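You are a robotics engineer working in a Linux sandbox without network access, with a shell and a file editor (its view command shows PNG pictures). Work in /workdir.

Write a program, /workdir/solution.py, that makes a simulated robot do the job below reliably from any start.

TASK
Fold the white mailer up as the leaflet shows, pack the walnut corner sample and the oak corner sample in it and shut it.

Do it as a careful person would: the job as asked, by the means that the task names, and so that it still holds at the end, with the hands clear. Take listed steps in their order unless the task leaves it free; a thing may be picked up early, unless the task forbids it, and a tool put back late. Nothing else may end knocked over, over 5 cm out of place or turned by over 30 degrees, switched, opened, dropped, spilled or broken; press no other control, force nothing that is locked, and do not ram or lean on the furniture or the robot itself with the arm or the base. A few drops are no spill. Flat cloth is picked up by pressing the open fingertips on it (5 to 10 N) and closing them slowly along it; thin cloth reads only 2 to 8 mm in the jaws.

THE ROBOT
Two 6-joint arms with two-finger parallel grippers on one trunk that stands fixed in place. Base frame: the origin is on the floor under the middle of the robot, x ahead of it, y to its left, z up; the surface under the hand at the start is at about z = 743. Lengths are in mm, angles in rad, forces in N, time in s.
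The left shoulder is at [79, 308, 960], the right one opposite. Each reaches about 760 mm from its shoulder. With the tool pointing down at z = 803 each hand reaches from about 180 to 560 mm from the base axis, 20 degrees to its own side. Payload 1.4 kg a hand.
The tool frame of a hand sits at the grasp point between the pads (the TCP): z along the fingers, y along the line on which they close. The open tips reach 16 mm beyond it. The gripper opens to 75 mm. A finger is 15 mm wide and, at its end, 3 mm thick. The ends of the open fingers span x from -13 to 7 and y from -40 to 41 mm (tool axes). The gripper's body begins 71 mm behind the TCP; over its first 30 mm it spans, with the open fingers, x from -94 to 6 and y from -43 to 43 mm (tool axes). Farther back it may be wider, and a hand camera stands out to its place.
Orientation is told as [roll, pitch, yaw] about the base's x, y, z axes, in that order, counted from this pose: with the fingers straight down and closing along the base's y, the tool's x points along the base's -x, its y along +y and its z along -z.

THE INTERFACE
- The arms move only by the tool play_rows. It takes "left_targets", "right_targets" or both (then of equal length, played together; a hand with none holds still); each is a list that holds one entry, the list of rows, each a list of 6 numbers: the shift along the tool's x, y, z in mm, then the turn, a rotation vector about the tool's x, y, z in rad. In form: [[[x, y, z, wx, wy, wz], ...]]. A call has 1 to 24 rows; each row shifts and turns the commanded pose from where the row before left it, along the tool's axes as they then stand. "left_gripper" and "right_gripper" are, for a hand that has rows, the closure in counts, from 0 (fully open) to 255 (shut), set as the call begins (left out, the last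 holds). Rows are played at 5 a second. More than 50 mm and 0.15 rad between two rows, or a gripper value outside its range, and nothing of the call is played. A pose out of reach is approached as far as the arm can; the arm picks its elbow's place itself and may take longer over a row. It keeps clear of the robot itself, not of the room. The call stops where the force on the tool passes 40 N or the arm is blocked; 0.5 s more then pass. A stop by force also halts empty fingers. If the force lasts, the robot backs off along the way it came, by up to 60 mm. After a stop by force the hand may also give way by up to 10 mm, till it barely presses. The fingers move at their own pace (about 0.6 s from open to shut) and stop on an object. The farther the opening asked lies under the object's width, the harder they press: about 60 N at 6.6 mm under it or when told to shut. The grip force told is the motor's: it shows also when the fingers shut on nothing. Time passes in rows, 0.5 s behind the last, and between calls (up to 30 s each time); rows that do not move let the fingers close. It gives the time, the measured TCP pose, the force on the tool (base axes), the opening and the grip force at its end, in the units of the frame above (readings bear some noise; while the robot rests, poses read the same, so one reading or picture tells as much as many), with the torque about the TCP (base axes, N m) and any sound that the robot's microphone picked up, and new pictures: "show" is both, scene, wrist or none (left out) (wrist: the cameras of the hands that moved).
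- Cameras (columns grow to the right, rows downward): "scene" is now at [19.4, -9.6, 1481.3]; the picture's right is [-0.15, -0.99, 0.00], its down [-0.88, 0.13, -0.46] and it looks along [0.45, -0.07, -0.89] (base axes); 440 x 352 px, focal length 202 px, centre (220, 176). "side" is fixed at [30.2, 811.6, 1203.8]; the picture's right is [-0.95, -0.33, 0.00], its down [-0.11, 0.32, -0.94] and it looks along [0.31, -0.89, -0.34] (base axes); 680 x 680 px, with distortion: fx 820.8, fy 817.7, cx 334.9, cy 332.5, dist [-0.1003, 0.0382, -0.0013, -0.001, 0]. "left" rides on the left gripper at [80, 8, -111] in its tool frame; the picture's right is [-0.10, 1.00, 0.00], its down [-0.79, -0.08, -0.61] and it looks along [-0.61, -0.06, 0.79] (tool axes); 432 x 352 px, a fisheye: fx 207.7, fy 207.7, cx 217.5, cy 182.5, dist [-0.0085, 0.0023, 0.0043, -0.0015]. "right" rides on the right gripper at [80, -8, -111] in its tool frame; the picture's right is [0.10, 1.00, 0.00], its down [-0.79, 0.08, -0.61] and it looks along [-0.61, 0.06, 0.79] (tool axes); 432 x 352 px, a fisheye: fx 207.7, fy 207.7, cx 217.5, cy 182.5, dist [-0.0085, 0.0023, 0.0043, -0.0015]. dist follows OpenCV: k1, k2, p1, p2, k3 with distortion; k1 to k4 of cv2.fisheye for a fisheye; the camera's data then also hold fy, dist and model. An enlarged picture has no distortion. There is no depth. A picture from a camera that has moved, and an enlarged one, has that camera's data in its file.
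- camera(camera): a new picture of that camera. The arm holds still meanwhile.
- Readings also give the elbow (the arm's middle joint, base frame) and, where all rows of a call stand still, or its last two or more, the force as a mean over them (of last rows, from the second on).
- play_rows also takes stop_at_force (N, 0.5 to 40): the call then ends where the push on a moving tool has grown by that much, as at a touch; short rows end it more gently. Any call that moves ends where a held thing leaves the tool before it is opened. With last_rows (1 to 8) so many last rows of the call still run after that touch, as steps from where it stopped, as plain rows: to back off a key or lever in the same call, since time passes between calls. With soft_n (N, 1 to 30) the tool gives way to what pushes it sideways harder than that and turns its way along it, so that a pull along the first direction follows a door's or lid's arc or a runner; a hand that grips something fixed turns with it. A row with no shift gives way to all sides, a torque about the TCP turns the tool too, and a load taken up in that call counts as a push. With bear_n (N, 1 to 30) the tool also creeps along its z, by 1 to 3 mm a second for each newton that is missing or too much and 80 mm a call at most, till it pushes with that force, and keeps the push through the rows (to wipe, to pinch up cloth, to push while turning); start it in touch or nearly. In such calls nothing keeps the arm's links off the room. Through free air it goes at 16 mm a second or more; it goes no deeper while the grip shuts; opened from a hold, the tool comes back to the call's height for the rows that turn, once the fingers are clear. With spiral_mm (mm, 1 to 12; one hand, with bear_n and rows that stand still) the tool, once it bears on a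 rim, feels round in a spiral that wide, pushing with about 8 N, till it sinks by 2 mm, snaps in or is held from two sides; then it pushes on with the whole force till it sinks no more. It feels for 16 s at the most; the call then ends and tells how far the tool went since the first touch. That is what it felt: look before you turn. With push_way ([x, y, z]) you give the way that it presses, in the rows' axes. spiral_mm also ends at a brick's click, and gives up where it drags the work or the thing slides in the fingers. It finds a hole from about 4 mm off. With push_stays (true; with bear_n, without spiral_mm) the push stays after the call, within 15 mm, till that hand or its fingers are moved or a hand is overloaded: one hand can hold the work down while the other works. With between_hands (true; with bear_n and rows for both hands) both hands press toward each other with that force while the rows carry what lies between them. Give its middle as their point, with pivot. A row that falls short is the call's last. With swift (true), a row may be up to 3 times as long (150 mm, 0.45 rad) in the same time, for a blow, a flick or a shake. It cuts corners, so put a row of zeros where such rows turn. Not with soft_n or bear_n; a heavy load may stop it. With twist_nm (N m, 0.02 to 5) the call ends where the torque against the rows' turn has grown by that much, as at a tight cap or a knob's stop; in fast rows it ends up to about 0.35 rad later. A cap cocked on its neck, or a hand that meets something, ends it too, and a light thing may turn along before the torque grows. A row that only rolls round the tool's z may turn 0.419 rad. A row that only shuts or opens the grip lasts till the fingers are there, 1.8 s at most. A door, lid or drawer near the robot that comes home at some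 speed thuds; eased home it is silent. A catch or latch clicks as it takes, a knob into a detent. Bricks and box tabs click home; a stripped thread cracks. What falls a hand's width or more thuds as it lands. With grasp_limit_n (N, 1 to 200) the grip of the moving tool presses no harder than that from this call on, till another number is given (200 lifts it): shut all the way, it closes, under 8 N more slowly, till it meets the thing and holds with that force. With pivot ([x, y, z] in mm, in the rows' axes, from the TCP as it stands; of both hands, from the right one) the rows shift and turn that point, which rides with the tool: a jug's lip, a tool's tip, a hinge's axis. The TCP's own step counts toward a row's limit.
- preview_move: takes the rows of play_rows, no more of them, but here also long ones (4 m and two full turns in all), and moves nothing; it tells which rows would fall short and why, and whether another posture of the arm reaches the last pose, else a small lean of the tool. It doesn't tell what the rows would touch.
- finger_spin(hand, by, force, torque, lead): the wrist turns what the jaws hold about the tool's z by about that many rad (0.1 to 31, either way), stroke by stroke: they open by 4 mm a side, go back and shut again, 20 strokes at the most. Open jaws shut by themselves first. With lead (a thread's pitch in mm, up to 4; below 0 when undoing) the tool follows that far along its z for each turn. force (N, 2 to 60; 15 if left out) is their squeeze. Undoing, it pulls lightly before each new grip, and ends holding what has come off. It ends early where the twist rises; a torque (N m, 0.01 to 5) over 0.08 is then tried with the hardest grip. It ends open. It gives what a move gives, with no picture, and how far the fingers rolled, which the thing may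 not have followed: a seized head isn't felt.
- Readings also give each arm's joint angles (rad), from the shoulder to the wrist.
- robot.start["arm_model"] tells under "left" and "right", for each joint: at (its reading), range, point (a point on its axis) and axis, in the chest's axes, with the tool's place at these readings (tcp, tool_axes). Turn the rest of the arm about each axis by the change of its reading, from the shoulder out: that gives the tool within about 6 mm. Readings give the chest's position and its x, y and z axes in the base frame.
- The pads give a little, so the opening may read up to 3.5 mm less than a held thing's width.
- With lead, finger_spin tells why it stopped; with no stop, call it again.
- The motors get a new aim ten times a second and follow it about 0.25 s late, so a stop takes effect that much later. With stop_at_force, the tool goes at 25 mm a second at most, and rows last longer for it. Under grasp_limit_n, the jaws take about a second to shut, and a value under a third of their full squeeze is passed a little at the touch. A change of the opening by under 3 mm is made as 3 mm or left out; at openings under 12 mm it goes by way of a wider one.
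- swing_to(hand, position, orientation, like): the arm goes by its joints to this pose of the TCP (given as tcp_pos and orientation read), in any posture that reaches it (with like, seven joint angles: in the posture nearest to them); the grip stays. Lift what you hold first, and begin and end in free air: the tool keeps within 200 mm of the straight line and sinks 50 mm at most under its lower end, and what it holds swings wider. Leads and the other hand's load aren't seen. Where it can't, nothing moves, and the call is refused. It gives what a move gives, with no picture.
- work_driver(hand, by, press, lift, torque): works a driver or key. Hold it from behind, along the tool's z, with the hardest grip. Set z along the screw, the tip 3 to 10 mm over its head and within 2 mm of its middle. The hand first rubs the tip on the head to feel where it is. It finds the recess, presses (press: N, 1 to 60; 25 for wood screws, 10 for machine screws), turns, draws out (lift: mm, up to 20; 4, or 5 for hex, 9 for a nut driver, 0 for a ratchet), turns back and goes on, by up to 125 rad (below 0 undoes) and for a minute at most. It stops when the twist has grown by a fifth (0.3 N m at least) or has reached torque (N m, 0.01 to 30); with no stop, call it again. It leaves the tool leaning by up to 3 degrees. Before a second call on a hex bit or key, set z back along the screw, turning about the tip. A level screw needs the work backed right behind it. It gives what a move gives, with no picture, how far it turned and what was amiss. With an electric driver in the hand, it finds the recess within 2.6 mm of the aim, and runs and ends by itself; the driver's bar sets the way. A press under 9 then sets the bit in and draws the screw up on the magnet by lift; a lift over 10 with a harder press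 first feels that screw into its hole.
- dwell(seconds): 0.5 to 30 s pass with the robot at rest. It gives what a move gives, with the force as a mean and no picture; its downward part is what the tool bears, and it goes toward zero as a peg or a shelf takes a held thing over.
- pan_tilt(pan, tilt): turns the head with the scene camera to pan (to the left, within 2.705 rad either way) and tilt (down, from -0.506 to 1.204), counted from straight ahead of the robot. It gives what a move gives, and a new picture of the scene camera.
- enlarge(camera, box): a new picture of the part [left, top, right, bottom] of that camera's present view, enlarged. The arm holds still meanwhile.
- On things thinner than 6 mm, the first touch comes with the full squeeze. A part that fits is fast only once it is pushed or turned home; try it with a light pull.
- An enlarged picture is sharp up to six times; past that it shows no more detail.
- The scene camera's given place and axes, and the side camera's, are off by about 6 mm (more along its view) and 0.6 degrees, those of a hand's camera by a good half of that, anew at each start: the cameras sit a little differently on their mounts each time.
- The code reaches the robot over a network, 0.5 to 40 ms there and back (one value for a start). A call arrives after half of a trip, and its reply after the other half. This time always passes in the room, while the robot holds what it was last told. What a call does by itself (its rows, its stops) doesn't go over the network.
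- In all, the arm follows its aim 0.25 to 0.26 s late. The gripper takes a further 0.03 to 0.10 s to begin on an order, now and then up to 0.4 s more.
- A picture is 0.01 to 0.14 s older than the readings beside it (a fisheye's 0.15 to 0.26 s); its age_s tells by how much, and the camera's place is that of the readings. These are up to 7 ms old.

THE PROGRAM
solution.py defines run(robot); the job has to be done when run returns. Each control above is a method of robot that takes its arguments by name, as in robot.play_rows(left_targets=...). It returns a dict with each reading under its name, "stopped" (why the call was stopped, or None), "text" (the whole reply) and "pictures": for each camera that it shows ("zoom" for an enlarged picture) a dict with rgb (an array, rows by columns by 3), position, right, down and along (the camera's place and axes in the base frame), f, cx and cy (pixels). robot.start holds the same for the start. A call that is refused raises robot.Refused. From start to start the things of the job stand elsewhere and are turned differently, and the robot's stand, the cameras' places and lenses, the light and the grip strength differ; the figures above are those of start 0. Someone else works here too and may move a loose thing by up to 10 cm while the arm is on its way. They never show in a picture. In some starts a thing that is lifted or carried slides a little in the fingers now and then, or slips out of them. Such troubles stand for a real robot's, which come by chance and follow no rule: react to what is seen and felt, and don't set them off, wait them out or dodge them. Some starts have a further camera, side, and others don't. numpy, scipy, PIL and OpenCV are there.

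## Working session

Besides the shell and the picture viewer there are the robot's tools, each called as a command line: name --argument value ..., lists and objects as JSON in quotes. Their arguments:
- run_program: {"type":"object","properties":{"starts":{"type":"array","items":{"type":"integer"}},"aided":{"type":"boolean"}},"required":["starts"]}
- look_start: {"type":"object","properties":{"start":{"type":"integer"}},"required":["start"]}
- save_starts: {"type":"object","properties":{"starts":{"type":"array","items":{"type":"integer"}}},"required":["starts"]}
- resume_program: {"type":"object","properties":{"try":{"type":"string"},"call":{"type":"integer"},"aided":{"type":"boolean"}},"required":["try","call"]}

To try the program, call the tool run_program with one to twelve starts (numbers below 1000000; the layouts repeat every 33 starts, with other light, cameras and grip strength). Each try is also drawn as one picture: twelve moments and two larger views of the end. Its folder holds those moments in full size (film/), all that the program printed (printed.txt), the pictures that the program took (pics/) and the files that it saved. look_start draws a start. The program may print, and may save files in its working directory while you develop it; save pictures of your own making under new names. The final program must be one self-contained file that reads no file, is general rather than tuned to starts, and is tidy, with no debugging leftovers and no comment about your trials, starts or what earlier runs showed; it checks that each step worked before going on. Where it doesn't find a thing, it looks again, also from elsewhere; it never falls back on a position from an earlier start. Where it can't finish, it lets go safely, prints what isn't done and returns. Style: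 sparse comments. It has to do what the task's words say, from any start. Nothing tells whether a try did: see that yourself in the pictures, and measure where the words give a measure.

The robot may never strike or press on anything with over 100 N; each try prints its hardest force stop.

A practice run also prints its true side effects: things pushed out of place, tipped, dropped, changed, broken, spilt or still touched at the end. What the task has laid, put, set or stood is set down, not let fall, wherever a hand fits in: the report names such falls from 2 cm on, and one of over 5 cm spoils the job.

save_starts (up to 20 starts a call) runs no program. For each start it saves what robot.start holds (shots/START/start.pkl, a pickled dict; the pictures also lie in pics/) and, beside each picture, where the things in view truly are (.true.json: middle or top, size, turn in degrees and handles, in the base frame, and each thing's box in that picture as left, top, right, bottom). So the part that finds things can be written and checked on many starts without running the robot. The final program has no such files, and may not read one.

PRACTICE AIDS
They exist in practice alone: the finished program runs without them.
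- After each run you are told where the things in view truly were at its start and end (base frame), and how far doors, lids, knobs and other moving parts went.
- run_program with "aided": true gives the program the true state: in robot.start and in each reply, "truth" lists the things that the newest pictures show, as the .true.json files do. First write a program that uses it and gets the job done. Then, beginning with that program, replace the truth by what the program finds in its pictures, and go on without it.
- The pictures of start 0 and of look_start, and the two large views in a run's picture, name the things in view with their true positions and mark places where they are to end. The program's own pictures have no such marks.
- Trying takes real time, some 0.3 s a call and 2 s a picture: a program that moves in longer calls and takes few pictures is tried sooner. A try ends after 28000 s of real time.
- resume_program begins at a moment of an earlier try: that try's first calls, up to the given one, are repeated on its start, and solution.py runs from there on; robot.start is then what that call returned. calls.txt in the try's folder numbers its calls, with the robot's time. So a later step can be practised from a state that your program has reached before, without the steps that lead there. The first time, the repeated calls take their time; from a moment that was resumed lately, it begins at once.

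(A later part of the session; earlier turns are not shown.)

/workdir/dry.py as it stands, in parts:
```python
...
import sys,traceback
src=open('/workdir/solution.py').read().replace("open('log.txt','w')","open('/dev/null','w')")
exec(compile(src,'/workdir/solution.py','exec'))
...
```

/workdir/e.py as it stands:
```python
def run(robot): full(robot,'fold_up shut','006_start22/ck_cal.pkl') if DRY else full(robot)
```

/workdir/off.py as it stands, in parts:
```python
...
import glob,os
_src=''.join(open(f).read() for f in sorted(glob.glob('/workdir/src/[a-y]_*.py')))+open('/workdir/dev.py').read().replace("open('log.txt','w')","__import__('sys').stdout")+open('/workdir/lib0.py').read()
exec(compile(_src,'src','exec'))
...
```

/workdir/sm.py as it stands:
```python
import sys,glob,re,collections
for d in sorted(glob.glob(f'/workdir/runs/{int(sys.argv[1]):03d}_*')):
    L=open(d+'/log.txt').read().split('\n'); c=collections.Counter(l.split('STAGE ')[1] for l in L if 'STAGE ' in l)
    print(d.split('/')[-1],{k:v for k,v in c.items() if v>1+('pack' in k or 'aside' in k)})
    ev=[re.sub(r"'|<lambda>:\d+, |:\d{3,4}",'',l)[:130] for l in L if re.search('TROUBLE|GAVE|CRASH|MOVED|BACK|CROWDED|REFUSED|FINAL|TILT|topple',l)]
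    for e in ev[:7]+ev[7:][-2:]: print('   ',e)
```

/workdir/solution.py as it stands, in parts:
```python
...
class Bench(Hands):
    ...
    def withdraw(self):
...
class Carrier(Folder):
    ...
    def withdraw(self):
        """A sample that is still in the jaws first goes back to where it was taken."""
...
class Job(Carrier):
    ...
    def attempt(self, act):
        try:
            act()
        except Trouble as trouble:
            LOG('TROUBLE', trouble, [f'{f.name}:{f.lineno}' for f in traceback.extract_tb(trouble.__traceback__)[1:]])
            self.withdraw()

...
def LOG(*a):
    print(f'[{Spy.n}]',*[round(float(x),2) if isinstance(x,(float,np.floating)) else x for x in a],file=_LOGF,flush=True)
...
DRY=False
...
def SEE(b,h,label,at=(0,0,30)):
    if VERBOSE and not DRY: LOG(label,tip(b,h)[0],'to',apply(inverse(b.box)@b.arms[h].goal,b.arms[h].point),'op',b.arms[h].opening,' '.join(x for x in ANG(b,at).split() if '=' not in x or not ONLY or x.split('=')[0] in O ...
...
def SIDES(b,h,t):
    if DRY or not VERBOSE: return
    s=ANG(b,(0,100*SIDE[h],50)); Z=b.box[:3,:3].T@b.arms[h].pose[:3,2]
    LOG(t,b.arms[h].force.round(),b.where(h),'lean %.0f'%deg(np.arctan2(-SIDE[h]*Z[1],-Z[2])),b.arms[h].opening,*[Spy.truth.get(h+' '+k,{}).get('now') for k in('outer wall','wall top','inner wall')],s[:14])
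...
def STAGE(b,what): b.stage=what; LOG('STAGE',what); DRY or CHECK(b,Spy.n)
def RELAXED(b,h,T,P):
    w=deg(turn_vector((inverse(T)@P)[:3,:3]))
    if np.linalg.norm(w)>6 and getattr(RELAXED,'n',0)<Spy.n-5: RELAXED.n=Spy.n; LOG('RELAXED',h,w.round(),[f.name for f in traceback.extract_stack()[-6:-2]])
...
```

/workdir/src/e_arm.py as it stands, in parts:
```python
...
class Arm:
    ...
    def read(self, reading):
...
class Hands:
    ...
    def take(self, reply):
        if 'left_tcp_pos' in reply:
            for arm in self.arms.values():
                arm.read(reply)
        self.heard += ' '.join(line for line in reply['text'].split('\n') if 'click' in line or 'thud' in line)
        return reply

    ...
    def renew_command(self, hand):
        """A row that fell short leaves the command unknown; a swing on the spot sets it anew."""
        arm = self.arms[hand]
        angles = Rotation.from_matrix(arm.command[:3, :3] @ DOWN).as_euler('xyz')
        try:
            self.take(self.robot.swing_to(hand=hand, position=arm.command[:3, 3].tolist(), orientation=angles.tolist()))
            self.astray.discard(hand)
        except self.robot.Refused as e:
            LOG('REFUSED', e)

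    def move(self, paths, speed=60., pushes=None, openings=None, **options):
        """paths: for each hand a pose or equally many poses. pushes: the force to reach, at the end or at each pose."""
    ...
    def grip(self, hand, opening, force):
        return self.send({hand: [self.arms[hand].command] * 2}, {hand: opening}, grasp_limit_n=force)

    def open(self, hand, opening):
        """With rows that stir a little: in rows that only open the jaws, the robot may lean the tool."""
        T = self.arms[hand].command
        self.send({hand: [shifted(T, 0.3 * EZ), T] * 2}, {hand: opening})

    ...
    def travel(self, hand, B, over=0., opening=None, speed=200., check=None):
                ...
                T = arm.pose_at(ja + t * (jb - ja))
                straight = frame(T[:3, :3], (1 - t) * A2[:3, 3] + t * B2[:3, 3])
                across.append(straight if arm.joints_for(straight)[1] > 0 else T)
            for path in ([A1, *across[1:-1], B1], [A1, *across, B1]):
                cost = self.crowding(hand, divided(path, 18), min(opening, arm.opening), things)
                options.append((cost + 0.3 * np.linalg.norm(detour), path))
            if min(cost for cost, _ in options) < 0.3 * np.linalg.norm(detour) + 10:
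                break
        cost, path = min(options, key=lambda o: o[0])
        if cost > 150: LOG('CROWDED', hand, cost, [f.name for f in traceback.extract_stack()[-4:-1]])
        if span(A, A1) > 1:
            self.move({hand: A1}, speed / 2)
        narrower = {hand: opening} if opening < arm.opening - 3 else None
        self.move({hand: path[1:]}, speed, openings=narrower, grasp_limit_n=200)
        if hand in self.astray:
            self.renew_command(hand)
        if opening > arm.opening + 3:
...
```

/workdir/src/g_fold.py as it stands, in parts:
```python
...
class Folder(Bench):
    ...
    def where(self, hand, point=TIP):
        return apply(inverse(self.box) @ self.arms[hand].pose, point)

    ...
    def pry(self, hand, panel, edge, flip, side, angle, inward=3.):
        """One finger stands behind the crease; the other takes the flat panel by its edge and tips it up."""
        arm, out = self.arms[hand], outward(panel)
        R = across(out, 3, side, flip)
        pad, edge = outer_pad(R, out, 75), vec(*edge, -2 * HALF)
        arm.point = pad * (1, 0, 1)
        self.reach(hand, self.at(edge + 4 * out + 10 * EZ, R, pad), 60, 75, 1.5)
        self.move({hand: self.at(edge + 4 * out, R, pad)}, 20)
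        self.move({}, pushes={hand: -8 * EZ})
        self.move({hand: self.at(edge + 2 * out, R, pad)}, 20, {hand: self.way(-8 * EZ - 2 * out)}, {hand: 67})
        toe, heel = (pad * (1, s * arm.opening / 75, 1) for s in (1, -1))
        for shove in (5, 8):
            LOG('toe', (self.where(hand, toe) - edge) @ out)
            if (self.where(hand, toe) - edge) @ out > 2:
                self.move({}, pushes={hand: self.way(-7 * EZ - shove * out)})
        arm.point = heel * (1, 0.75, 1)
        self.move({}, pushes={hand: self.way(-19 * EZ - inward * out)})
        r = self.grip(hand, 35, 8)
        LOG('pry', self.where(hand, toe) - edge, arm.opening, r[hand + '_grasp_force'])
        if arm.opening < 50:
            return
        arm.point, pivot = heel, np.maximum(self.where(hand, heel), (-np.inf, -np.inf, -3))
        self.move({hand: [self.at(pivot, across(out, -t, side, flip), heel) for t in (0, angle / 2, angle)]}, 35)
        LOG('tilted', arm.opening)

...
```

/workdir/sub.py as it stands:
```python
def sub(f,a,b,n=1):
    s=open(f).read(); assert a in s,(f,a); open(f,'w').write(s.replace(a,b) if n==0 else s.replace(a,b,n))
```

```bash
cd /workdir; python3 sm.py 146
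```

```text
146_start45 {'slide the mailer within reach': 2, 'pack the samples': 3}
    [703] FINAL back wall=90.6@31 right lid wing=91.6@37 lid=91.4@60 left lid wing=89.6@37 tuck flap=88.1@30 wal@11 oak@11
146_start46 {'put the samples aside': 3}
    [733] FINAL back wall=90.6@31 right lid wing=91.2@37 lid=91.5@60 left lid wing=89.1@37 tuck flap=88.1@30 wal@11 oak@11
146_start50 {'put the samples aside': 3, 'slide the mailer within reach': 2, 'pack the samples': 4}
    [580] CROWDED right 484.35 [turn_wing, fold_wing, reach]
    [796] FINAL back wall=91.1@31 right lid wing=89.0@37 lid=90.9@60 left lid wing=89.2@37 tuck flap=88.7@30 wal@11 oak@11
146_start53 {'pack the samples': 3}
    [639] FINAL back wall=90.6@32 left lid wing=90.6@37 lid=91.5@61 tuck flap=88.1@30 right lid wing=90.0@37 wal@12 oak@12
146_start55 {'slide the mailer within reach': 2}
    [724] FINAL back wall=90.6@32 left lid wing=89.8@37 lid=91.2@61 tuck flap=88.3@31 right lid wing=90.9@37 wal@12 oak@12
146_start57 {}
    [713] FINAL back wall=90.6@31 right lid wing=91.1@37 lid=91.5@60 left lid wing=89.8@37 tuck flap=88.1@30 wal@11 oak@11
146_start59 {'slide the mailer within reach': 2}
    [741] FINAL back wall=90.6@31 right lid wing=91.4@37 lid=91.4@60 left lid wing=89.1@37 tuck flap=88.1@30 wal@11 oak@11
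146_start61 {'slide the mailer within reach': 2}
    [723] FINAL back wall=90.6@31 right lid wing=91.4@37 lid=91.5@60 left lid wing=89.1@37 tuck flap=88.1@30 wal@11 oak@11
146_start62 {'pack the samples': 3}
    [593] TROUBLE a move was cut short [pack, travel, move, _spy_send, send]
    [714] FINAL back wall=90.6@31 left lid wing=89.5@37 lid=91.5@60 tuck flap=88.1@30 right lid wing=90.4@37 wal@11 oak@11
146_start63 {'pack the samples': 3}
    [592] TROUBLE a move was cut short [pack, travel, move, _spy_send, send]
    [711] FINAL right lid wing=90.8@38 back wall=90.6@32 left lid wing=89.1@38 lid=91.5@61 tuck flap=88.1@31 wal@12 oak@12
146_start64 {'pack the samples': 3}
    [717] FINAL back wall=90.6@32 left lid wing=89.2@37 lid=91.5@61 tuck flap=88.1@30 right lid wing=91.0@37 wal@12 oak@12
146_start65 {'slide the mailer within reach': 2}
    [713] FINAL right lid wing=90.7@37 back wall=90.6@32 lid=91.5@61 left lid wing=89.8@37 tuck flap=88.1@30 wal@11 oak@11
```

```bash
cd /workdir
cp -r src src_146; wc -l src/*.py; grep -n "LOG\|DRY\|traceback\|RELAXED\|STAGE\|SIDES" src/*.py | grep -v "^[a-z_/.]*:[0-9]*: *\(LOG\|SIDES\|STAGE\|RELAXED\)(" | cut -c1-170; python3 -c "import pyflakes" ; python3 -c "import pycodestyle"; cat src/a_kin.py src/b_cam.py
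```

```text
   121 src/a_kin.py
    41 src/b_cam.py
    99 src/c_box.py
   171 src/d_see.py
   122 src/d_shape.py
   399 src/e_arm.py
   287 src/f_cell.py
   468 src/g_fold.py
   309 src/h_carry.py
   292 src/i_job.py
  2309 total
src/e_arm.py:242:        if best.cost > 60 and not DRY:
src/e_arm.py:385:        if cost > 150: LOG('CROWDED', hand, cost, [f.name for f in traceback.extract_stack()[-4:-1]])
src/g_fold.py:296:            clicked = 'click' in self.heard or DRY
src/g_fold.py:446:            if self.lid_lag(hand) > 25 or 28 < lid < 55 and self.arms[hand].squeeze < 1 and not DRY:
import itertools
import re
from contextlib import suppress

import cv2
import numpy as np
from scipy.optimize import least_squares, lsq_linear
from scipy.spatial import cKDTree
from scipy.spatial.transform import Rotation

SIDE = {'left': 1, 'right': -1}
OTHER = {'left': 'right', 'right': 'left'}
EX, EY, EZ = np.eye(3)
DOWN = np.diag([-1., 1., -1.])
rad, deg = np.radians, np.degrees


class Trouble(Exception):
    pass


def vec(*a):
    return np.array(a, float)


def unit(v):
    return np.asarray(v, float) / np.linalg.norm(v)


def wrap(a):
    return (a + 180) % 360 - 180


def turn(v):
    return cv2.Rodrigues(np.asarray(v, float))[0]


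def turn_vector(R):
    return Rotation.from_matrix(R).as_rotvec()


def frame(R=None, p=(0, 0, 0)):
    T = np.eye(4)
    if R is not None:
        T[:3, :3] = R
    T[:3, 3] = p
    return T


def inverse(T):
    return frame(T[:3, :3].T, -T[:3, :3].T @ T[:3, 3])


def apply(T, p):
    return np.asarray(p, float) @ T[:3, :3].T + T[:3, 3]


def about(point, axis, degrees):
    R = turn(np.asarray(axis, float) * rad(degrees))
    return frame(R, point - R @ point)


def shifted(T, d):
    return frame(T[:3, :3], T[:3, 3] + d)


# Joints: azimuth, shoulder, elbow, wrist pitch, wrist yaw, roll.
LINKS = (264.0, 252.24, 74.0)
WRIST = vec(-44, 0, -166.3)
LOW = vec(-2.58, -1.535, 0.42, -1.535, -1.535, -2.059)
HIGH = vec(2.58, 2.059, 3.054, 1.535, 1.535, 2.059)


def chain(hand, j):
    """Tool frame, a point on each joint's axis, and the axes."""
    out = vec(np.cos(j[0]), np.sin(j[0]), 0)
    across = vec(-out[1], out[0], 0)
    points = [vec(60, 300 * SIDE[hand], 960)]
    points.append(points[0] + 20 * out)
    pitch = j[1] + j[2] + j[3]
    for length, a in zip(LINKS, (j[1], j[1] + j[2] - 0.2401, pitch)):
        points.append(points[-1] + length * (np.sin(a) * out + np.cos(a) * EZ))
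    points.append(points[-1])
    R5 = turn(j[0] * EZ) @ turn(pitch * EY)
    R = R5 @ turn(-j[4] * EX) @ turn(j[5] * EZ)
    axes = np.array([EZ, across, across, across, -R5[:, 0], R[:, 2]])
    return frame(R, points[-1] - R @ WRIST), np.array(points), axes


def forward(hand, j):
    return chain(hand, j)[0]


def solve_joints(hand, T):
    """Joints for a tool frame and their margin (rad) to the limits; below 0 it is out of reach."""
    w = apply(T, WRIST) - vec(60, 300 * SIDE[hand], 960)
    azimuth = np.arctan2(w[1], w[0])
    R = turn(-azimuth * EZ) @ T[:3, :3]
    yaw = np.arcsin(np.clip(R[1, 2], -1, 1))
    pitch = np.arctan2(R[0, 2], R[2, 2]) % (2 * np.pi)
    roll = np.arctan2(R[1, 0], R[1, 1])
    r = np.hypot(w[0], w[1]) - 20 - LINKS[2] * np.sin(pitch)
    z = w[2] - LINKS[2] * np.cos(pitch)
    c = (r * r + z * z - LINKS[0] ** 2 - LINKS[1] ** 2) / (2 * LINKS[0] * LINKS[1])
    bend = np.arccos(np.clip(c, -1, 1))
    shoulder = np.arctan2(r, z) - np.arctan2(LINKS[1] * np.sin(bend), LINKS[0] + LINKS[1] * np.cos(bend))
    j = vec(azimuth, shoulder, bend + 0.2401, pitch - shoulder - bend - 0.2401, yaw, roll)
    return j, min((j - LOW).min(), (HIGH - j).min()) - max(0, c - 1)


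def tool_axes(heading, lean=0., toward=0.):
    """Fingers down, body toward `heading`; then the wrist is leant by `lean` toward `toward` (degrees)."""
    axis = vec(-np.sin(rad(toward)), np.cos(rad(toward)), 0)
    return turn(axis * rad(lean)) @ turn(EZ * rad(heading)) @ DOWN


def blend(A, B, t, point):
    R = A[:3, :3] @ turn(t * turn_vector(A[:3, :3].T @ B[:3, :3]))
    return frame(R, (1 - t) * apply(A, point) + t * apply(B, point) - R @ point)


def camera_frame(pic):
    R = np.array([pic['right'], pic['down'], pic['along']], float).T
    u, _, vt = np.linalg.svd(R)
    return frame(u @ vt, pic['position'])


def to_pixels(pic, P):
    """Points in the camera's axes to array coordinates (column, row)."""
    P = np.asarray(P, float)
    if pic.get('model') == 'fisheye':
        r = np.maximum(np.hypot(P[..., 0], P[..., 1]), 1e-9)
        t = np.minimum(np.arctan2(r, P[..., 2]), 1.6)
        k = pic['dist']
        scale = t * (1 + k[0] * t ** 2 + k[1] * t ** 4 + k[2] * t ** 6 + k[3] * t ** 8) / r
    else:
        scale = 1 / np.maximum(P[..., 2], 1.)
    f = vec(pic['f'], pic.get('fy') or pic['f'])
    return P[..., :2] * scale[..., None] * f + vec(pic['cx'], pic['cy']) - 0.5


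def to_rays(pic, uv):
    f = vec(pic['f'], pic.get('fy') or pic['f'])
    xy = (np.asarray(uv, float) + 0.5 - vec(pic['cx'], pic['cy'])) / f
    r = np.maximum(np.linalg.norm(xy, axis=-1, keepdims=True), 1e-9)
    t = np.arctan(r)
    if pic.get('model') == 'fisheye':
        k, t = pic['dist'], r
        for _ in range(5):
            t = r / (1 + k[0] * t ** 2 + k[1] * t ** 4 + k[2] * t ** 6 + k[3] * t ** 8)
    return np.concatenate([xy / r * np.sin(t), np.cos(t)], -1)


def sample(image, uv):
    uv = np.asarray(uv, np.float32)
    flat = uv.reshape(-1, 2)
    padded = np.zeros((-(-len(flat) // 1024) * 1024 or 1024, 2), np.float32)
    padded[:len(flat)] = flat
    out = cv2.remap(image, padded.reshape(-1, 1024, 2), None, cv2.INTER_LINEAR, borderMode=cv2.BORDER_REPLICATE)
    return out.reshape((-1,) + image.shape[2:])[:len(flat)].reshape(uv.shape[:-1] + image.shape[2:])

Traceback (most recent call last):
  File "<string>", line 1, in <module>
    import pyflakes
ModuleNotFoundError: No module named 'pyflakes'
Traceback (most recent call last):
  File "<string>", line 1, in <module>
    import pycodestyle
ModuleNotFoundError: No module named 'pycodestyle'
```

```bash
cd /workdir && cat src/c_box.py src/d_see.py src/d_shape.py; cat go.sh; grep -n "def full" -A32 lib0.py
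```

```text
# The mailer's cutting pattern (mm): x runs from the front wall to the lid, y to the left.
HALF = 1.5
WALL_X, WALL_Y, HEIGHT = 66.5, 108.2, 63.
EAR_Y, TOP_Y, INNER_Y, END_Y = 105., 171.4, 178.1, 240.
LID_X, TUCK_X, END_X, WING_Y = 129.5, 259., 315., 97.


def both_sides(points):
    return points + [(x, -y) for x, y in points[::-1]]


def cutting_pattern():
    """name: (parent, point on the crease, axis of the fold, outline)."""
    panels = {
        'base': (None, (0, 0), EX, both_sides([(-WALL_X, WALL_Y), (WALL_X, WALL_Y)])),
        'front': ('base', (-WALL_X, 0), EY,
                  both_sides([(-119.3, 3.5), (-123, 9), (-129.7, 11), (-129.7, 105.5), (-WALL_X, 105.5)])),
        'back': ('base', (WALL_X, 0), -EY, both_sides([(WALL_X, 105.5), (LID_X, 105.5)])),
        'lid': ('back', (LID_X, 0), -EY, both_sides([(LID_X, 97.8), (TUCK_X, 97.8)])),
        'tuck': ('lid', (TUCK_X, 0), -EY,
                 both_sides([(TUCK_X, 92.6), (293, 92.6), (304, 89.7), (312, 81.5), (END_X, 70)]))}
    for name, s in SIDE.items():
        def add(key, parent, y, outline):
            points = [(a, s * b) for a, b in outline]
            panels[f'{name} {key}'] = (parent, (0, s * y), s * EX, points[::s])
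        ear = [(70, EAR_Y), (70, 164.3), (73.7, 168), (112, 168), (125, 142.7), (127.3, EAR_Y)]
        add('front ear', 'front', EAR_Y, [(-x, y) for x, y in ear[::-1]])
        add('back ear', 'back', EAR_Y, ear)
        add('outer', 'base', WALL_Y, [(-68, WALL_Y), (-68, TOP_Y), (68, TOP_Y), (68, WALL_Y)])
        add('top', f'{name} outer', TOP_Y, [(-63.6, TOP_Y), (-63.6, INNER_Y), (63.6, INNER_Y), (63.6, TOP_Y)])
        add('inner', f'{name} top', INNER_Y,
            [(-63.5, INNER_Y), (-61, END_Y), (-48, END_Y), (-46, 242.7), (-24, 242.7), (-22, END_Y),
             (22, END_Y), (24, 242.7), (46, 242.7), (48, END_Y), (61, END_Y), (63.5, INNER_Y)])
        add('wing', 'lid', WING_Y, [(132, WING_Y), (133.3, 106), (138, 115.2), (146, 124.7), (160, 136),
                                    (186, 151.3), (233, 151.3), (252, WING_Y)])
    return {k: (parent, vec(*point, 0), axis, np.array([(x, y, 0.) for x, y in outline]))
            for k, (parent, point, axis, outline) in panels.items()}


PANELS = cutting_pattern()


def inside(outline, xy):
    hit = np.zeros(len(xy), bool)
    for a, b in zip(outline, np.roll(outline, -1, 0)):
        if a[1] != b[1]:
            crossing = a[0] + (xy[:, 1] - a[1]) * (b[0] - a[0]) / (b[1] - a[1])
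            hit ^= ((a[1] > xy[:, 1]) != (b[1] > xy[:, 1])) & (xy[:, 0] < crossing)
    return hit


def edge_samples(step=6.):
    """Points along all panel edges: panel, point, outward normal, and whether the flat blank ends there."""
    names, points, normals = [], [], []
    for name, (_, _, _, outline) in PANELS.items():
        for a, b in zip(outline, np.roll(outline, -1, 0)):
            n = int(np.linalg.norm(b - a) / step) if np.linalg.norm(b - a) > 9 else 0
            for t in (np.arange(n) + 0.5) / max(n, 1):
                names.append(name)
                points.append(a + t * (b - a))
                normals.append(np.cross(EZ, unit(b - a)))
    points, normals = np.array(points), np.array(normals)
    covered = np.any([inside(p[3], points + 6 * normals) for p in PANELS.values()], 0)
    return np.array(names), points, normals, ~covered


EDGE_PANEL, EDGE_POINT, EDGE_NORMAL, EDGE_IS_RIM = edge_samples()
RIM, RIM_NORMAL = EDGE_POINT[EDGE_IS_RIM] + HALF * EZ, EDGE_NORMAL[EDGE_IS_RIM]


def face_samples(name, step=6.):
    outline = PANELS[name][3]
    grid = np.array([(x, y, 0) for x in np.arange(-130, END_X, step) for y in np.arange(-END_Y, END_Y, step)])
    return np.r_[grid[inside(outline, grid)], EDGE_POINT[EDGE_PANEL == name], outline]


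FACES = {name: face_samples(name) for name in PANELS}


def panel_frames(pose, angles):
    frames = {None: pose}
    for name, (parent, point, axis, _) in PANELS.items():
        frames[name] = frames[parent] @ about(point, axis, angles.get(name, 0.))
    return frames


def card_points(pose, angles):
    frames = panel_frames(pose, angles)
    return np.concatenate([apply(frames[name], FACES[name]) for name in PANELS])


def flat_pose(x, y, z, heading):
    return frame(turn(EZ * rad(heading)), (x, y, z))


def heading_of(T):
    return deg(np.arctan2(T[1, 0], T[0, 0]))


WHITE = 200.
SAMPLE_BLOCKS = np.array([list(itertools.product((-40, x), (-40, y), (0, z)))
                          for x, y, z in ((40, -25, 20), (-25, 40, 20), (40, -15, 12), (-15, 40, 12))], float)
SAMPLE_OUTLINE = np.array([(x, y, 0.) for x, y in ((-40, -40), (40, -40), (40, -15), (-15, -15), (-15, 40), (-40, 40))])
ON_EDGE = frame(turn(EX * np.pi / 2), (11, 9, 40))


def white_of(rgb):
    rgb = cv2.GaussianBlur(rgb, (0, 0), 1.5)
    low = rgb.min(-1)
    return np.median(rgb[low >= np.percentile(low, 94)], 0)


def excess(rgb, a, b):
    return (rgb[..., a] - rgb[..., b]) / (rgb[..., a] + rgb[..., b] + 10)


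def greenness(rgb):
    return np.minimum(excess(rgb, 1, 0), 3 * excess(rgb, 1, 2))


def woodness(rgb):
    red = excess(rgb, 0, 1)
    return np.minimum(excess(rgb, 0, 2) + np.maximum(0, red - 0.04), 0.1 + 2 * red)


def in_picture(pic, uv, margin=3):
    h, w = pic['rgb'].shape[:2]
    ok = (uv[..., 0] > margin) & (uv[..., 0] < w - 1 - margin) & (uv[..., 1] > margin) & (uv[..., 1] < h - 1 - margin)
    if pic.get('model') == 'fisheye':
        ok &= np.hypot(uv[..., 0] - w / 2, uv[..., 1] - h / 2) < 0.5 * w - margin
    return ok


class Plan:
    """A grid on the level; rows follow x and columns y."""

    def __init__(self, middle=(550, 0), half=(550, 950), step=5.):
        self.low, self.step = vec(*middle[:2]) - half, step
        self.shape = tuple(int(2 * h / step) for h in half)
        self.places = self.low + step * np.stack(np.indices(self.shape), -1)

    def laid(self, image, pic, camera, z):
        """An image that belongs to a picture, laid onto the level plane at z."""
        uv = to_pixels(pic, apply(inverse(camera), np.dstack([self.places, np.full(self.shape, z)])))
        return sample(image.astype(np.float32), uv) * in_picture(pic, uv, 0)

    def filled(self, outlines):
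        mask = np.zeros(self.shape, np.uint8)
        for outline in outlines:
            cv2.fillPoly(mask, [np.round(16 * (outline[:, :2] - self.low) / self.step)[:, ::-1].astype(np.int32)], 1, shift=4)
        return mask

    def distance(self, mask):
        """From the mask's border; below 0 within it."""
        out, within = (cv2.distanceTransform(np.uint8(m), cv2.DIST_L2, 5) for m in (mask == 0, mask != 0))
        return np.clip(out - within, -400, 400) * self.step

    def read(self, field, points):
        return sample(field, ((points[..., :2] - self.low) / self.step)[..., ::-1])

    def match(self, evidence, outlines, border, turn_step, z):
        """The pose at which the outlines cover evidence above 0 and are bordered by evidence below 0."""
        middle = np.concatenate(outlines).mean(0)
        radius = np.linalg.norm(np.concatenate(outlines) - middle, axis=1).max()
        patch = Plan((0, 0), [self.step * (int((radius + border) / self.step) + 0.5)] * 2, self.step)
        turns, scores = [turn(EZ * rad(a)) for a in range(0, 360, turn_step)], []
        for R in turns:
            depth = patch.distance(patch.filled([(outline - middle) @ R.T for outline in outlines]))
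            ring = (depth > 0) & (depth <= border)
            template = (depth < 0) / np.sum(depth < 0) - ring / ring.sum()
            scores.append(cv2.matchTemplate(np.float32(evidence), np.float32(template / 2), cv2.TM_CCORR))
        n, i, k = np.unravel_index(np.argmax(scores), np.shape(scores))
        return frame(turns[n], vec(*(self.places[i, k] - patch.low), z) - turns[n] @ middle), scores[n][i, k]


def match_blank(pic, camera, z):
    plan, green = Plan(), greenness(pic['rgb']) > 0.09
    evidence = plan.laid(1. * (~green & (pic['rgb'].min(-1) > 0.6 * WHITE)) - green, pic, camera, z)
    return plan.match(evidence, [panel[3] for panel in PANELS.values()], 20, 3, z)


def wood_evidence(rgb):
    """1 for wood, -1 for mat or card, and near 0 for the robot's dark parts."""
    rgb = cv2.GaussianBlur(rgb, (0, 0), 0.7)
    wood = np.clip((woodness(rgb) - 0.12) / 0.05, -1, 1)
    return np.where((rgb.max(-1) < 0.3 * WHITE) & (greenness(rgb) < 0.07), np.maximum(wood, -0.2), wood)


def climb(score, x, steps, rounds=4):
    x, best = np.array(x, float), score(x)
    for scale in 0.5 ** np.arange(rounds):
        for _ in range(12):
            before = best
            for step in np.r_[steps, -steps] * scale:
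                value = score(x + step)
                if value > best:
                    x, best = x + step, value
            if best == before:
                break
    return x


def fit_sample(pic, camera, pose, stance=np.eye(4)):
    """Refines a sample's pose by its outline; also gives the share and the pixels of it that look like wood."""
    evidence, view = wood_evidence(pic['rgb']), inverse(camera) @ pose

    def covered(x):
        mask = np.zeros(evidence.shape, np.uint8)
        for uv in to_pixels(pic, apply(view @ flat_pose(x[0], x[1], 0, x[2]) @ stance, SAMPLE_BLOCKS)):
            cv2.fillConvexPoly(mask, cv2.convexHull(np.round(16 * uv).astype(np.int32)), 1, shift=4)
        return evidence[mask > 0]
    x = climb(lambda x: covered(x).sum(), np.zeros(3), np.diag([4., 4., 6.]))
    wood = covered(x)
    return pose @ flat_pose(x[0], x[1], 0, x[2]) @ stance, np.sum(wood > 0) / (len(wood) + 20), wood.sum()


def peak(scores, offsets):
    """Sub-step place and height of each row's maximum."""
    rows = np.arange(len(scores))
    k = np.clip(scores.argmax(1), 1, scores.shape[1] - 2)
    a, b, c = scores[rows, k - 1], scores[rows, k], scores[rows, k + 1]
    fine = np.clip((c - a) / np.maximum(2 * (2 * b - a - c), 1e-6), -1, 1)
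    return offsets[k] + fine * (offsets[1] - offsets[0]), b


def image_normals(pic, view, points, normals, tangents):
    uv = to_pixels(pic, apply(view, points))
    along = to_pixels(pic, apply(view, points + tangents)) - uv
    n = np.c_[-along[:, 1], along[:, 0]] / (np.linalg.norm(along, axis=1, keepdims=True) + 1e-9)
    return uv, n * np.sign(np.sum(n * (to_pixels(pic, apply(view, points + normals)) - uv), 1))[:, None]


def rim_matches(pic, view, reach):
    """Where the flat blank's rim shows as a step from white to green; view takes it into the camera's axes."""
    red = cv2.GaussianBlur(pic['rgb'][..., 0], (0, 0), 0.6)
    green = cv2.GaussianBlur(greenness(pic['rgb']), (0, 0), 0.8)
    uv, n = image_normals(pic, view, RIM, RIM_NORMAL, np.cross(EZ, RIM_NORMAL))
    offsets = np.arange(-reach, reach + 0.1, 0.5)
    n1 = n[:, None]
    q = uv[:, None] + offsets[None, :, None] * n1
    bright = sample(red, q - n1)
    step = (bright - sample(red, q + n1)) * in_picture(pic, q)
    step *= (sample(green, q + 4 * n1) > 0.09) & (sample(green, q - 4 * n1) < 0.07)
    at, height = peak(step, offsets)
    ok = (height > max(12, 0.4 * np.percentile(height, 85))) & (apply(view, RIM)[:, 2] > 20)
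    return RIM[ok], (uv + at[:, None] * n)[ok], n[ok]


def nudge(T, x):
    return T @ frame(turn(x[3:] / 1000), x[:3])


def fit_rim(pics, view, reaches):
    """Refines the blank's pose in the axes of one camera; also gives the number of rim points that fit."""
    good = 0
    for reach in reaches:
        found = [(pic, *rim_matches(pic, view, reach)) for pic in pics]

        def misses(x):
            V = inverse(nudge(inverse(view), x))
            return np.concatenate([np.sum((to_pixels(pic, apply(V, P)) - uv) * n, 1) for pic, P, uv, n in found])
        if sum(len(f[1]) for f in found) < 30:
            return view, 0
        x = least_squares(lambda x: np.r_[misses(x), x[:3] / 40, x[3:] / 200], np.zeros(6),
                          loss='cauchy', f_scale=reach / 5, max_nfev=20).x
        good = int((np.abs(misses(x)) < 0.8).sum())
        view = inverse(nudge(inverse(view), x))
    return view, good


def card_evidence(rgb, unknown):
    """How much each pixel looks like the card's white face, and how much like one of its brown cut edges."""
    rgb = cv2.GaussianBlur(rgb, (0, 0), 0.8)
    brown = (rgb[..., 0] - rgb[..., 2]) / (rgb[..., 0] + rgb[..., 2] + 100)
    line = np.clip(cv2.morphologyEx(brown, cv2.MORPH_TOPHAT, np.ones((9, 9))) / 0.06 - 0.3, 0, 1.5)
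    tint = np.maximum(greenness(rgb) / 0.085, cv2.morphologyEx(woodness(rgb), cv2.MORPH_OPEN, np.ones((5, 5))) / 0.15)
    face = np.minimum(np.clip(3 - 3 * tint, -1, 1), np.clip(rgb.max(-1) / (0.1 * WHITE) - 3, 0.3, 1) * ~unknown)
    return face, (line - 0.2) * ~unknown


def cut_edges(outline):
    ends = np.stack([outline, np.roll(outline, -1, 0)], 1)
    normals = np.array([np.cross(EZ, unit(b - a)) for a, b in ends])
    cut = ~np.any([inside(panel[3], ends.mean(1) + 0.5 * normals) for panel in PANELS.values()], 0)
    return ends[cut], normals[cut]


CUT_EDGES = {name: cut_edges(panel[3]) for name, panel in PANELS.items()}
EDGE_INDEX = np.array([list(PANELS).index(name) for name in EDGE_PANEL])


def drawn(pic, frames):
    """The mailer as a camera would see it: 1 for its faces, 2 for its cut edges."""
    image = np.zeros(pic['rgb'].shape[:2], np.uint8)
    for name in sorted(PANELS, key=lambda name: (name != 'base', -np.linalg.norm(apply(frames[name], PANELS[name][3].mean(0))))):
        T, outline, (ends, normals) = frames[name], PANELS[name][3], CUT_EDGES[name]
        eye = -T[:3, 3] @ T[:3, :3]
        facing = normals @ unit(eye - outline[0]) > 0.55
        uv = np.int32(16 * to_pixels(pic, apply(T, np.r_[outline + np.sign(eye[2]) * HALF * EZ, ends[facing].reshape(-1, 3)])))
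        cv2.fillPoly(image, [uv[:len(outline)]], 1, shift=4)
        cv2.polylines(image, uv[len(outline):].reshape(-1, 2, 2), False, 2, shift=4)
    return image


class Fit:
    """Fits the partly folded mailer to a picture; x holds the changes of its place, heading and loose creases."""

    def __init__(self, pic, camera, unknown, pose, angles, fixed):
        self.pic, self.view, self.pose, self.angles = pic, inverse(camera), pose, angles
        self.face, self.line = card_evidence(pic['rgb'], unknown)
        self.wide_line = self.line + 2 * cv2.GaussianBlur(self.line, (0, 0), 2)
        self.names = [name for name in angles if name not in fixed and 'top' not in name]
        self.stiffness = vec(0.2, 0.2, 0.4, *(2 if angles[name] == 0 else 0.2 for name in self.names))
        ranges = [vec(-1.5 if PANELS[name][0] == 'base' else -25, 91 if name == 'lid' else 140) - angles[name] for name in self.names]
        self.limits = np.array([(-500, 500)] * 3 + ranges).T

    def state(self, x):
        bent = {name: self.angles[name] + by for name, by in zip(self.names, x[3:])}
        return self.pose @ flat_pose(x[0], x[1], 0, x[2]), {**self.angles, **bent}

    def frames(self, x):
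        pose, angles = self.state(x)
        return panel_frames(self.view @ pose, angles)

    def score(self, x):
        image = drawn(self.pic, self.frames(x))
        return self.face[image > 0].sum() + 2 * self.wide_line[image > 1].sum() - 12 * np.log1p((x * self.stiffness) ** 2).sum()

    def edges(self, x, offset=0.):
        frames = self.frames(x)
        T = np.array([frames[name] for name in PANELS])[EDGE_INDEX]
        return to_pixels(self.pic, np.einsum('nij,nj->ni', T[:, :3, :3], EDGE_POINT + offset) + T[:, :3, 3])

    def matches(self, x, reach):
        """For each edge point its normal in the picture, how far along that the edge is seen, and whether it is."""
        image, uv = drawn(self.pic, self.frames(x)), self.edges(x)
        n = (self.edges(x, np.cross(EZ, EDGE_NORMAL)) - uv)[:, ::-1] * (-1, 1)
        n /= np.linalg.norm(n, axis=1, keepdims=True) + 1e-9
        ahead, behind = (sample(np.float32(image), uv + d * n) > 0.1 for d in (4, -4))
        n[ahead] *= -1
        offsets, n1 = np.arange(-reach, reach + 0.1, 0.5), n[:, None]
        q, near = uv[:, None] + offsets[:, None] * n1, 1 - 0.3 * np.abs(offsets) / reach
        at_step, step = peak((sample(self.face, q - n1) - sample(self.face, q + n1)) * (sample(self.face, q + 3 * n1) < -0.5) * near, offsets)
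        at_line, line = peak(sample(self.line, q) * near, offsets)
        is_line = (sample(cv2.dilate(np.float32(image > 1), np.ones((3, 3))), uv) > 0.9) & (line > 0.25)
        thickness = np.abs(np.sum((self.edges(x, HALF * EZ) - uv) * n, 1)) + 0.7
        return n, np.where(is_line, at_line, at_step - thickness), (is_line | (ahead != behind) & (step > 0.7)) & in_picture(self.pic, uv)

    def refine(self, x, reaches=(14, 10, 6, 4, 3)):
        for reach in reaches:
            (n, misses, seen), uv = self.matches(x, reach), self.edges(x)
            slopes = np.array([np.sum((self.edges(x + way) - uv) * n, 1) for way in np.eye(len(x))]).T
            A, wanted, step = np.r_[slopes[seen], np.diag(self.stiffness)], np.r_[misses[seen], -x * self.stiffness], 0 * x
            for scale in np.linspace(reach, reach / 4, 6):
                weights = 1 / np.hypot(1, (A @ step - wanted) / np.r_[np.full(seen.sum(), scale), np.full(len(x), 6)])
                step = lsq_linear(A * weights[:, None], wanted * weights, self.limits - x, 'bvls').x
            x = x + np.clip(step, -12, 12)
        return x

    def variants(self, x, name):
        """One crease at quite other angles; the lid takes the tuck flap through its range with it."""
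        choices = {name: (self.angles[name], *range(0, 91 if name == 'lid' else 121, 6))}
        if name == 'lid' and 'back' not in self.names:
            choices['tuck'] = range(0, 121, 20)
        places = [3 + self.names.index(name) for name in choices]
        for angles in itertools.product(*choices.values()):
            other = x.copy()
            other[places] = vec(*angles) - [self.angles[name] for name in choices]
            if np.abs(other - x).max() > 7:
                yield other

    def search(self, x):
        x = self.refine(x)
        for name in 2 * self.names:
            x = max(x, self.refine(max(self.variants(x, name), key=self.score), (10, 5, 3)), key=self.score)
        return self.refine(x, (4, 3))

    def agreement(self, x):
        card = np.uint8(drawn(self.pic, self.frames(x)) > 0)
        border = (self.face * (2. * card - 1))[cv2.morphologyEx(card, cv2.MORPH_GRADIENT, np.ones((17, 17))) > 0]
        return border.sum() / (np.abs(border).sum() + 100)

    def shift(self):
        return climb(self.score, 0 * self.stiffness, np.eye(len(self.stiffness))[:3] * [[16], [16], [6]], 3)

    def solve(self):
        x = self.search(0 * self.stiffness)
        if self.agreement(x) < 0.8 or np.abs(x[:3]).max() > 10:
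            x = max(x, self.search(self.shift()), key=self.score)
        return *self.state(x), self.agreement(x)


#!/bin/bash
cd /workdir; cat lib0.py e.py > exp.py; ./build.sh exp.py && python3 dry.py 2>&1 | tail -25
131:def full(robot,steps='set_up fold_up fill shut',ck=None):
132-    b=start(robot,ck) if ck else Job(Spy(robot))
133-    try:
134-        for f in steps.split(): getattr(b,f)()
135-        LOG('DONE')
136-    except Trouble as e: LOG('GAVE UP',e)
137-    except Exception: LOG('CRASH',traceback.format_exc()[-900:])
138-    FINAL(b)
139-def FINAL(b):
140-    if DRY or not Spy.truth: return
141-    T=Spy.truth; z=T['white mailer']['centre'][2]
142-    LOG('FINAL',*[f"{k}={T[k].get('now')}@{T[k]['centre'][2]-z:.0f}" for k in T if k in NAMES and NAMES[k] in('lid','tuck','left wing','right wing','back')],*[f"{k[:3]}@{T[k]['centre'][2]-z:.0f}" for k in T if 'sample' in k])
143-def again(robot,steps):
144-    full(robot,steps,find_ck(robot))
145-def find_ck(robot):
146-    import glob
147-    for d in sorted(glob.glob('/workdir/runs/*'))[::-1]:
148-        try: calls=[l.split() for l in open(d+'/calls.txt')]
149-        except OSError: continue
150-        for c in calls[::-1]:
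151-            if c[0].isdigit() and abs(float(c[1])-robot.start['time'])<.35 and glob.glob(f'{d}/ck_{c[0]}.pkl'):
152-                A=pickle.load(open(f'{d}/ck_{c[0]}.pkl','rb'))[1]['arms']
153-                if 'left_tcp_pos' not in robot.start or all(np.linalg.norm(A[h]['raw'][:3,3]-robot.start[h+'_tcp_pos'])<3 for h in SIDE): LOG('FROM',d,c[0]); return f'{d[14:]}/ck_{c[0]}.pkl'
```

```bash
cd /workdir && cat > final.py <<'EOF'
"""Builds the tidy solution.py from src/."""
import ast,glob,re,sys,collections
text=''.join(open(f).read() for f in sorted(glob.glob('/workdir/src/[a-y]_*.py')))
text=re.sub(r'(?m)^ *(if cost > 150: )?(LOG|SEE|SIDES|STAGE|RELAXED)\(.*\n','',text)
text=text.replace(' and not DRY','').replace(' or DRY','')
for a,b in [("except Trouble as trouble:\n            self.withdraw()","except Trouble:\n            self.withdraw()"),
            ("        cost, path = min(options","        _, path = min(options")]:
    assert text.count(a)==1,a
    text=text.replace(a,b)
text=text.rstrip()+'\n'
tree=ast.parse(text)
words=collections.Counter(re.findall(r'\w+',text))
for n in ast.walk(tree):
    if isinstance(n,(ast.FunctionDef,ast.ClassDef)) and words[n.name]<2 and n.name!='run': print('unused',n.name)
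    if isinstance(n,ast.Name) and isinstance(n.ctx,ast.Store) and words[n.id]<2: print('unused',n.id)
    if isinstance(n,ast.FunctionDef):
        loads={m.id for m in ast.walk(n) if isinstance(m,ast.Name) and isinstance(m.ctx,ast.Load)}
        stores={m.id for m in ast.walk(n) if isinstance(m,ast.Name) and isinstance(m.ctx,ast.Store)}|{a.arg for a in n.args.args}
        if stores-loads-{'_','self'}: print('unused in',n.name,stores-loads-{'_','self'})
attr_loads={n.attr for n in ast.walk(tree) if isinstance(n,ast.Attribute) and isinstance(n.ctx,ast.Load)}
print('unused attrs',{n.attr for n in ast.walk(tree) if isinstance(n,ast.Attribute)}-attr_loads)
import builtins
known=set(dir(builtins))|{n.id for n in ast.walk(tree) if isinstance(n,ast.Name) and isinstance(n.ctx,ast.Store)}|{n.name for n in ast.walk(tree) if isinstance(n,(ast.FunctionDef,ast.ClassDef,ast.ExceptHandler))}|{n.arg for n in ast.walk(tree) if isinstance(n,ast.arg)}|{n.asname or n.name for n in ast.walk(tree) if isinstance(n,ast.alias)}
print('undefined',{n.id for n in ast.walk(tree) if isinstance(n,ast.Name)}-known)
print(len(text.split('\n')),'lines;',sum(len(l)>120 for l in text.split('\n')),'long')
open(sys.argv[1] if sys.argv[1:] else '/workdir/solution.py','w').write(text)
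EOF
python3 - <<'EOF'
from sub import sub
sub('src/e_arm.py','''        try:
            self.take(self.robot.swing_to(hand=hand, position=arm.command[:3, 3].tolist(), orientation=angles.tolist()))
            self.astray.discard(hand)
        except self.robot.Refused as e:
            LOG('REFUSED', e)
''','''        with suppress(self.robot.Refused):
            self.take(self.robot.swing_to(hand=hand, position=arm.command[:3, 3].tolist(), orientation=angles.tolist()))
            self.astray.discard(hand)
''')
sub('src/g_fold.py','''        r = self.grip(hand, 35, 8)
        LOG('pry', self.where(hand, toe) - edge, arm.opening, r[hand + '_grasp_force'])''','''        self.grip(hand, 35, 8)
        LOG('pry', self.where(hand, toe) - edge, arm.opening, arm.squeeze)''')
EOF
python3 final.py /tmp/before.py; awk 'length>120{print FILENAME":"FNR": "$0}' src/*.py | grep -v ": *\(if cost > 150: \)\?LOG(" | sed 's/src\///; s/_[a-z]*.py//; s/:  */: /'
```

```text
unused wrap
unused HEIGHT
unused attrs {'force'}
undefined set()
2264 lines; 47 long
d:51: cv2.fillPoly(mask, [np.round(16 * (outline[:, :2] - self.low) / self.step)[:, ::-1].astype(np.int32)], 1, shift=4)
d:25: for name in sorted(PANELS, key=lambda name: (name != 'base', -np.linalg.norm(apply(frames[name], PANELS[name][3].mean(0))))):
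d:29: uv = np.int32(16 * to_pixels(pic, apply(T, np.r_[outline + np.sign(eye[2]) * HALF * EZ, ends[facing].reshape(-1, 3)])))
d:44: ranges = [vec(-1.5 if PANELS[name][0] == 'base' else -25, 91 if name == 'lid' else 140) - angles[name] for name in self.names]
d:57: return self.face[image > 0].sum() + 2 * self.wide_line[image > 1].sum() - 12 * np.log1p((x * self.stiffness) ** 2).sum()
d:73: at_step, step = peak((sample(self.face, q - n1) - sample(self.face, q + n1)) * (sample(self.face, q + 3 * n1) < -0.5) * near, offsets)
d:77: return n, np.where(is_line, at_line, at_step - thickness), (is_line | (ahead != behind) & (step > 0.7)) & in_picture(self.pic, uv)
d:83: A, wanted, step = np.r_[slopes[seen], np.diag(self.stiffness)], np.r_[misses[seen], -x * self.stiffness], 0 * x
e:356: total += max(0, 14 - free) ** 2 + max(0, 32 - gap(balls, beside)) ** 2 + 4 * max(0, 4 - self.room(hand, T, opening)) ** 2
f:132: return frame(tool_axes(25 * s, 12, 180 + 25 * s), (np.interp(off, (-80, 120), (260, 235)), s * np.interp(off, (-80, 120), (385, 530)), 985))
f:179: green = seen & (plan.laid(greenness(cv2.GaussianBlur(pic['rgb'], (0, 0), 1)), pic, self.head, self.table) > 0.09)
f:192: stand = plan.places[cv2.morphologyEx(np.uint8(rest), cv2.MORPH_OPEN, cv2.getStructuringElement(cv2.MORPH_ELLIPSE, (11, 11))) > 0]
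f:194: fence += [(half[0] - 175 + x, s * (half[1] + 70), z) for x in range(5, 175, 15) for z in range(0, 2 * x, 15) for s in (1, -1)]
f:195: self.off_fence = plan.distance(plan.filled([apply(pose, rectangle((half[0] - 175, s * (half[1] + 70)), (900, s * 1500))) for s in (1, -1)]))
f:219: pose, score = self.plan.match(np.where(self.plan.distance(known) < 8, -1, evidence), [SAMPLE_OUTLINE], 15, 15, self.table)
f:247: fits = [fit_sample(pic, camera, flat_pose(x, y, self.ground(pose), heading), ON_EDGE) for heading in range(0, 360, 30)]
g:52: return self.move({hand: [pose(t) for t in steps]}, speed, {hand: self.way([force(t) for t in steps])}, **options)
g:130: return vec(np.interp(t, (10, 30, 60, 85, 140), (9, 7.5, 5, 3.8, 2.5)), 0, np.interp(t, (30, 90, 140), (1, 0, -4)))
g:210: bent, back, flat = (self.pinch_pose(hand, panel, (205, 122 * SIDE[hand]), 60, {panel: t}) for t in (self.angles[panel], -17, -4))
g:224: return self.at(place, tool_axes(-(71 + toward / 4) * s, np.interp(t, (20, 80), (55, 44)), toward * s), arm.point)
g:242: corners = np.array([self.spot(f'{hand} {wall} ear', (x, 150 * s, 0)) for wall, x in (('front', -121), ('back', 121))])
g:251: T = self.ear_jaws(hand, max(0, opening - 50) / 4, np.interp(opening, (30, 32, 62), (86, 92, 112)), 42 + opening / 3)
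g:272: tips = self.spot(hand + ' inner', (0, s * (INNER_Y + along), -HALF), angles), vec(0, s * (WALL_Y + HALF), height)
g:274: return self.side_pose(hand, s * middle[1], middle[2], deg(np.arctan2(span[2], -s * span[1]))), np.linalg.norm(span)
g:285: self.move({hand: T}, 35, {hand: self.way((0, -SIDE[hand] * inward, -down))}, {hand: opening}, grasp_limit_n=20)
g:328: self.move({hand: self.at((1, s * y, 35), R, arm.point)}, speed, {hand: self.way((0, -s * push, 0))}, {hand: opening})
g:349: R, point = tool_axes(90 * s, 55, 90 * s), (203, s * np.interp(t, (80, 130, 150, 175), (131, 135, 133, 128)), -HALF - off)
g:404: tips = (self.spot('lid', (TUCK_X - np.interp(lid, (0, 60), (max(10, tuck - 102), 36)), 20 * s, -HALF - gap), angles),
h:53: for hand, heading, lean, along, skew in itertools.product(SIDE, range(0, 360, 90), (-20, 5, 30, 45), (9, 27), (0, 18, -18, 34, -34)):
h:56: ways.append((ease - lean / 10 - along / 3 - abs(skew) / 2, hand, grasp(heading, lean, along, skew), grasp(heading, lean, along)))
h:122: within_reach = (goal for goal in goals if shoulder_distance(hand, goal[:3, 3]) < 590 and self.ease(hand, goal @ held) > 15)
h:133: self.travel(hand, shifted(goal @ held, 10 * EZ), self.table + (100 if self.angles['front'] > 20 else 42), speed=150)
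h:143: room = np.min([plan.distance(kept_clear) - 8, -self.off_board - 3, self.off_stand - 35, plan.distance(other) - 30], 0)
h:153: return [i for i, pose in enumerate(self.samples) if self.plan.read(distance, apply(pose, SAMPLE_OUTLINE)).min() < -5]
h:189: index, heading = max(itertools.product(fallen_in or outside, range(0, 360, 90)), key=lambda choice: merit(*choice))
h:193: goals = self.free_places(index, self.plan.filled([apply(self.box, rectangle((-150, -200), (150, 200)))]))[::3]
h:194: if not self.shift_sample(index, [T for T in goals[:300] if self.ease('left' if T[1, 3] > 0 else 'right', T @ G) > 20]):
h:216: crowded = max(0, 18 - plan.read(self.off_stand, apply(pose, RIM)).min(), -self.off_stand[plan.filled([apply(pose, HIGH_ZONE)]) > 0].min())
h:225: return min((pose(climb(lambda x: -self.awkwardness(pose(x)), (380, y, 3), steps)) for y in (-60, 30, 120)), key=self.awkwardness)
h:244: return frame(R, apply(pose, corner * (vec(64, 168.5, 0) + size + off) - HALF * EZ) + 6 * np.hypot(*R[:2, 2]) * EZ - R @ TIP)
h:249: self.move({}, pushes={hand: arm.push + (apply(arm.goal, TIP) - apply(arm.pose, TIP)) * (0.1, 0.1, 0) + EZ / 2
i:30: return np.linalg.norm(vec(D[0, 3] / 28, D[1, 3] / 40, heading_of(D) / 7)) > 1 or self.worse_than(self.home) > 3.5
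i:63: self.until('lay a sample flat', lambda: not standing(), lambda: self.topple(standing()[0]), 3, self.find_samples)
i:76: self.until('put the samples aside', lambda: not self.in_the_way(kept_clear), lambda: self.park(kept_clear), 8, self.look_at_samples)
i:78: self.until('slide the mailer within reach', well_placed, lambda: self.slide(self.route(goal)), 8, self.find_blank)
i:239: self.until(f'fold the {hand} wing', lambda: self.angles[hand + ' wing'] > least, lambda: self.turn_wing(hand))
i:281: steps = {'finding the mailer and the samples and bringing them within reach': job.set_up, 'folding the mailer up': job.fold_up,
```

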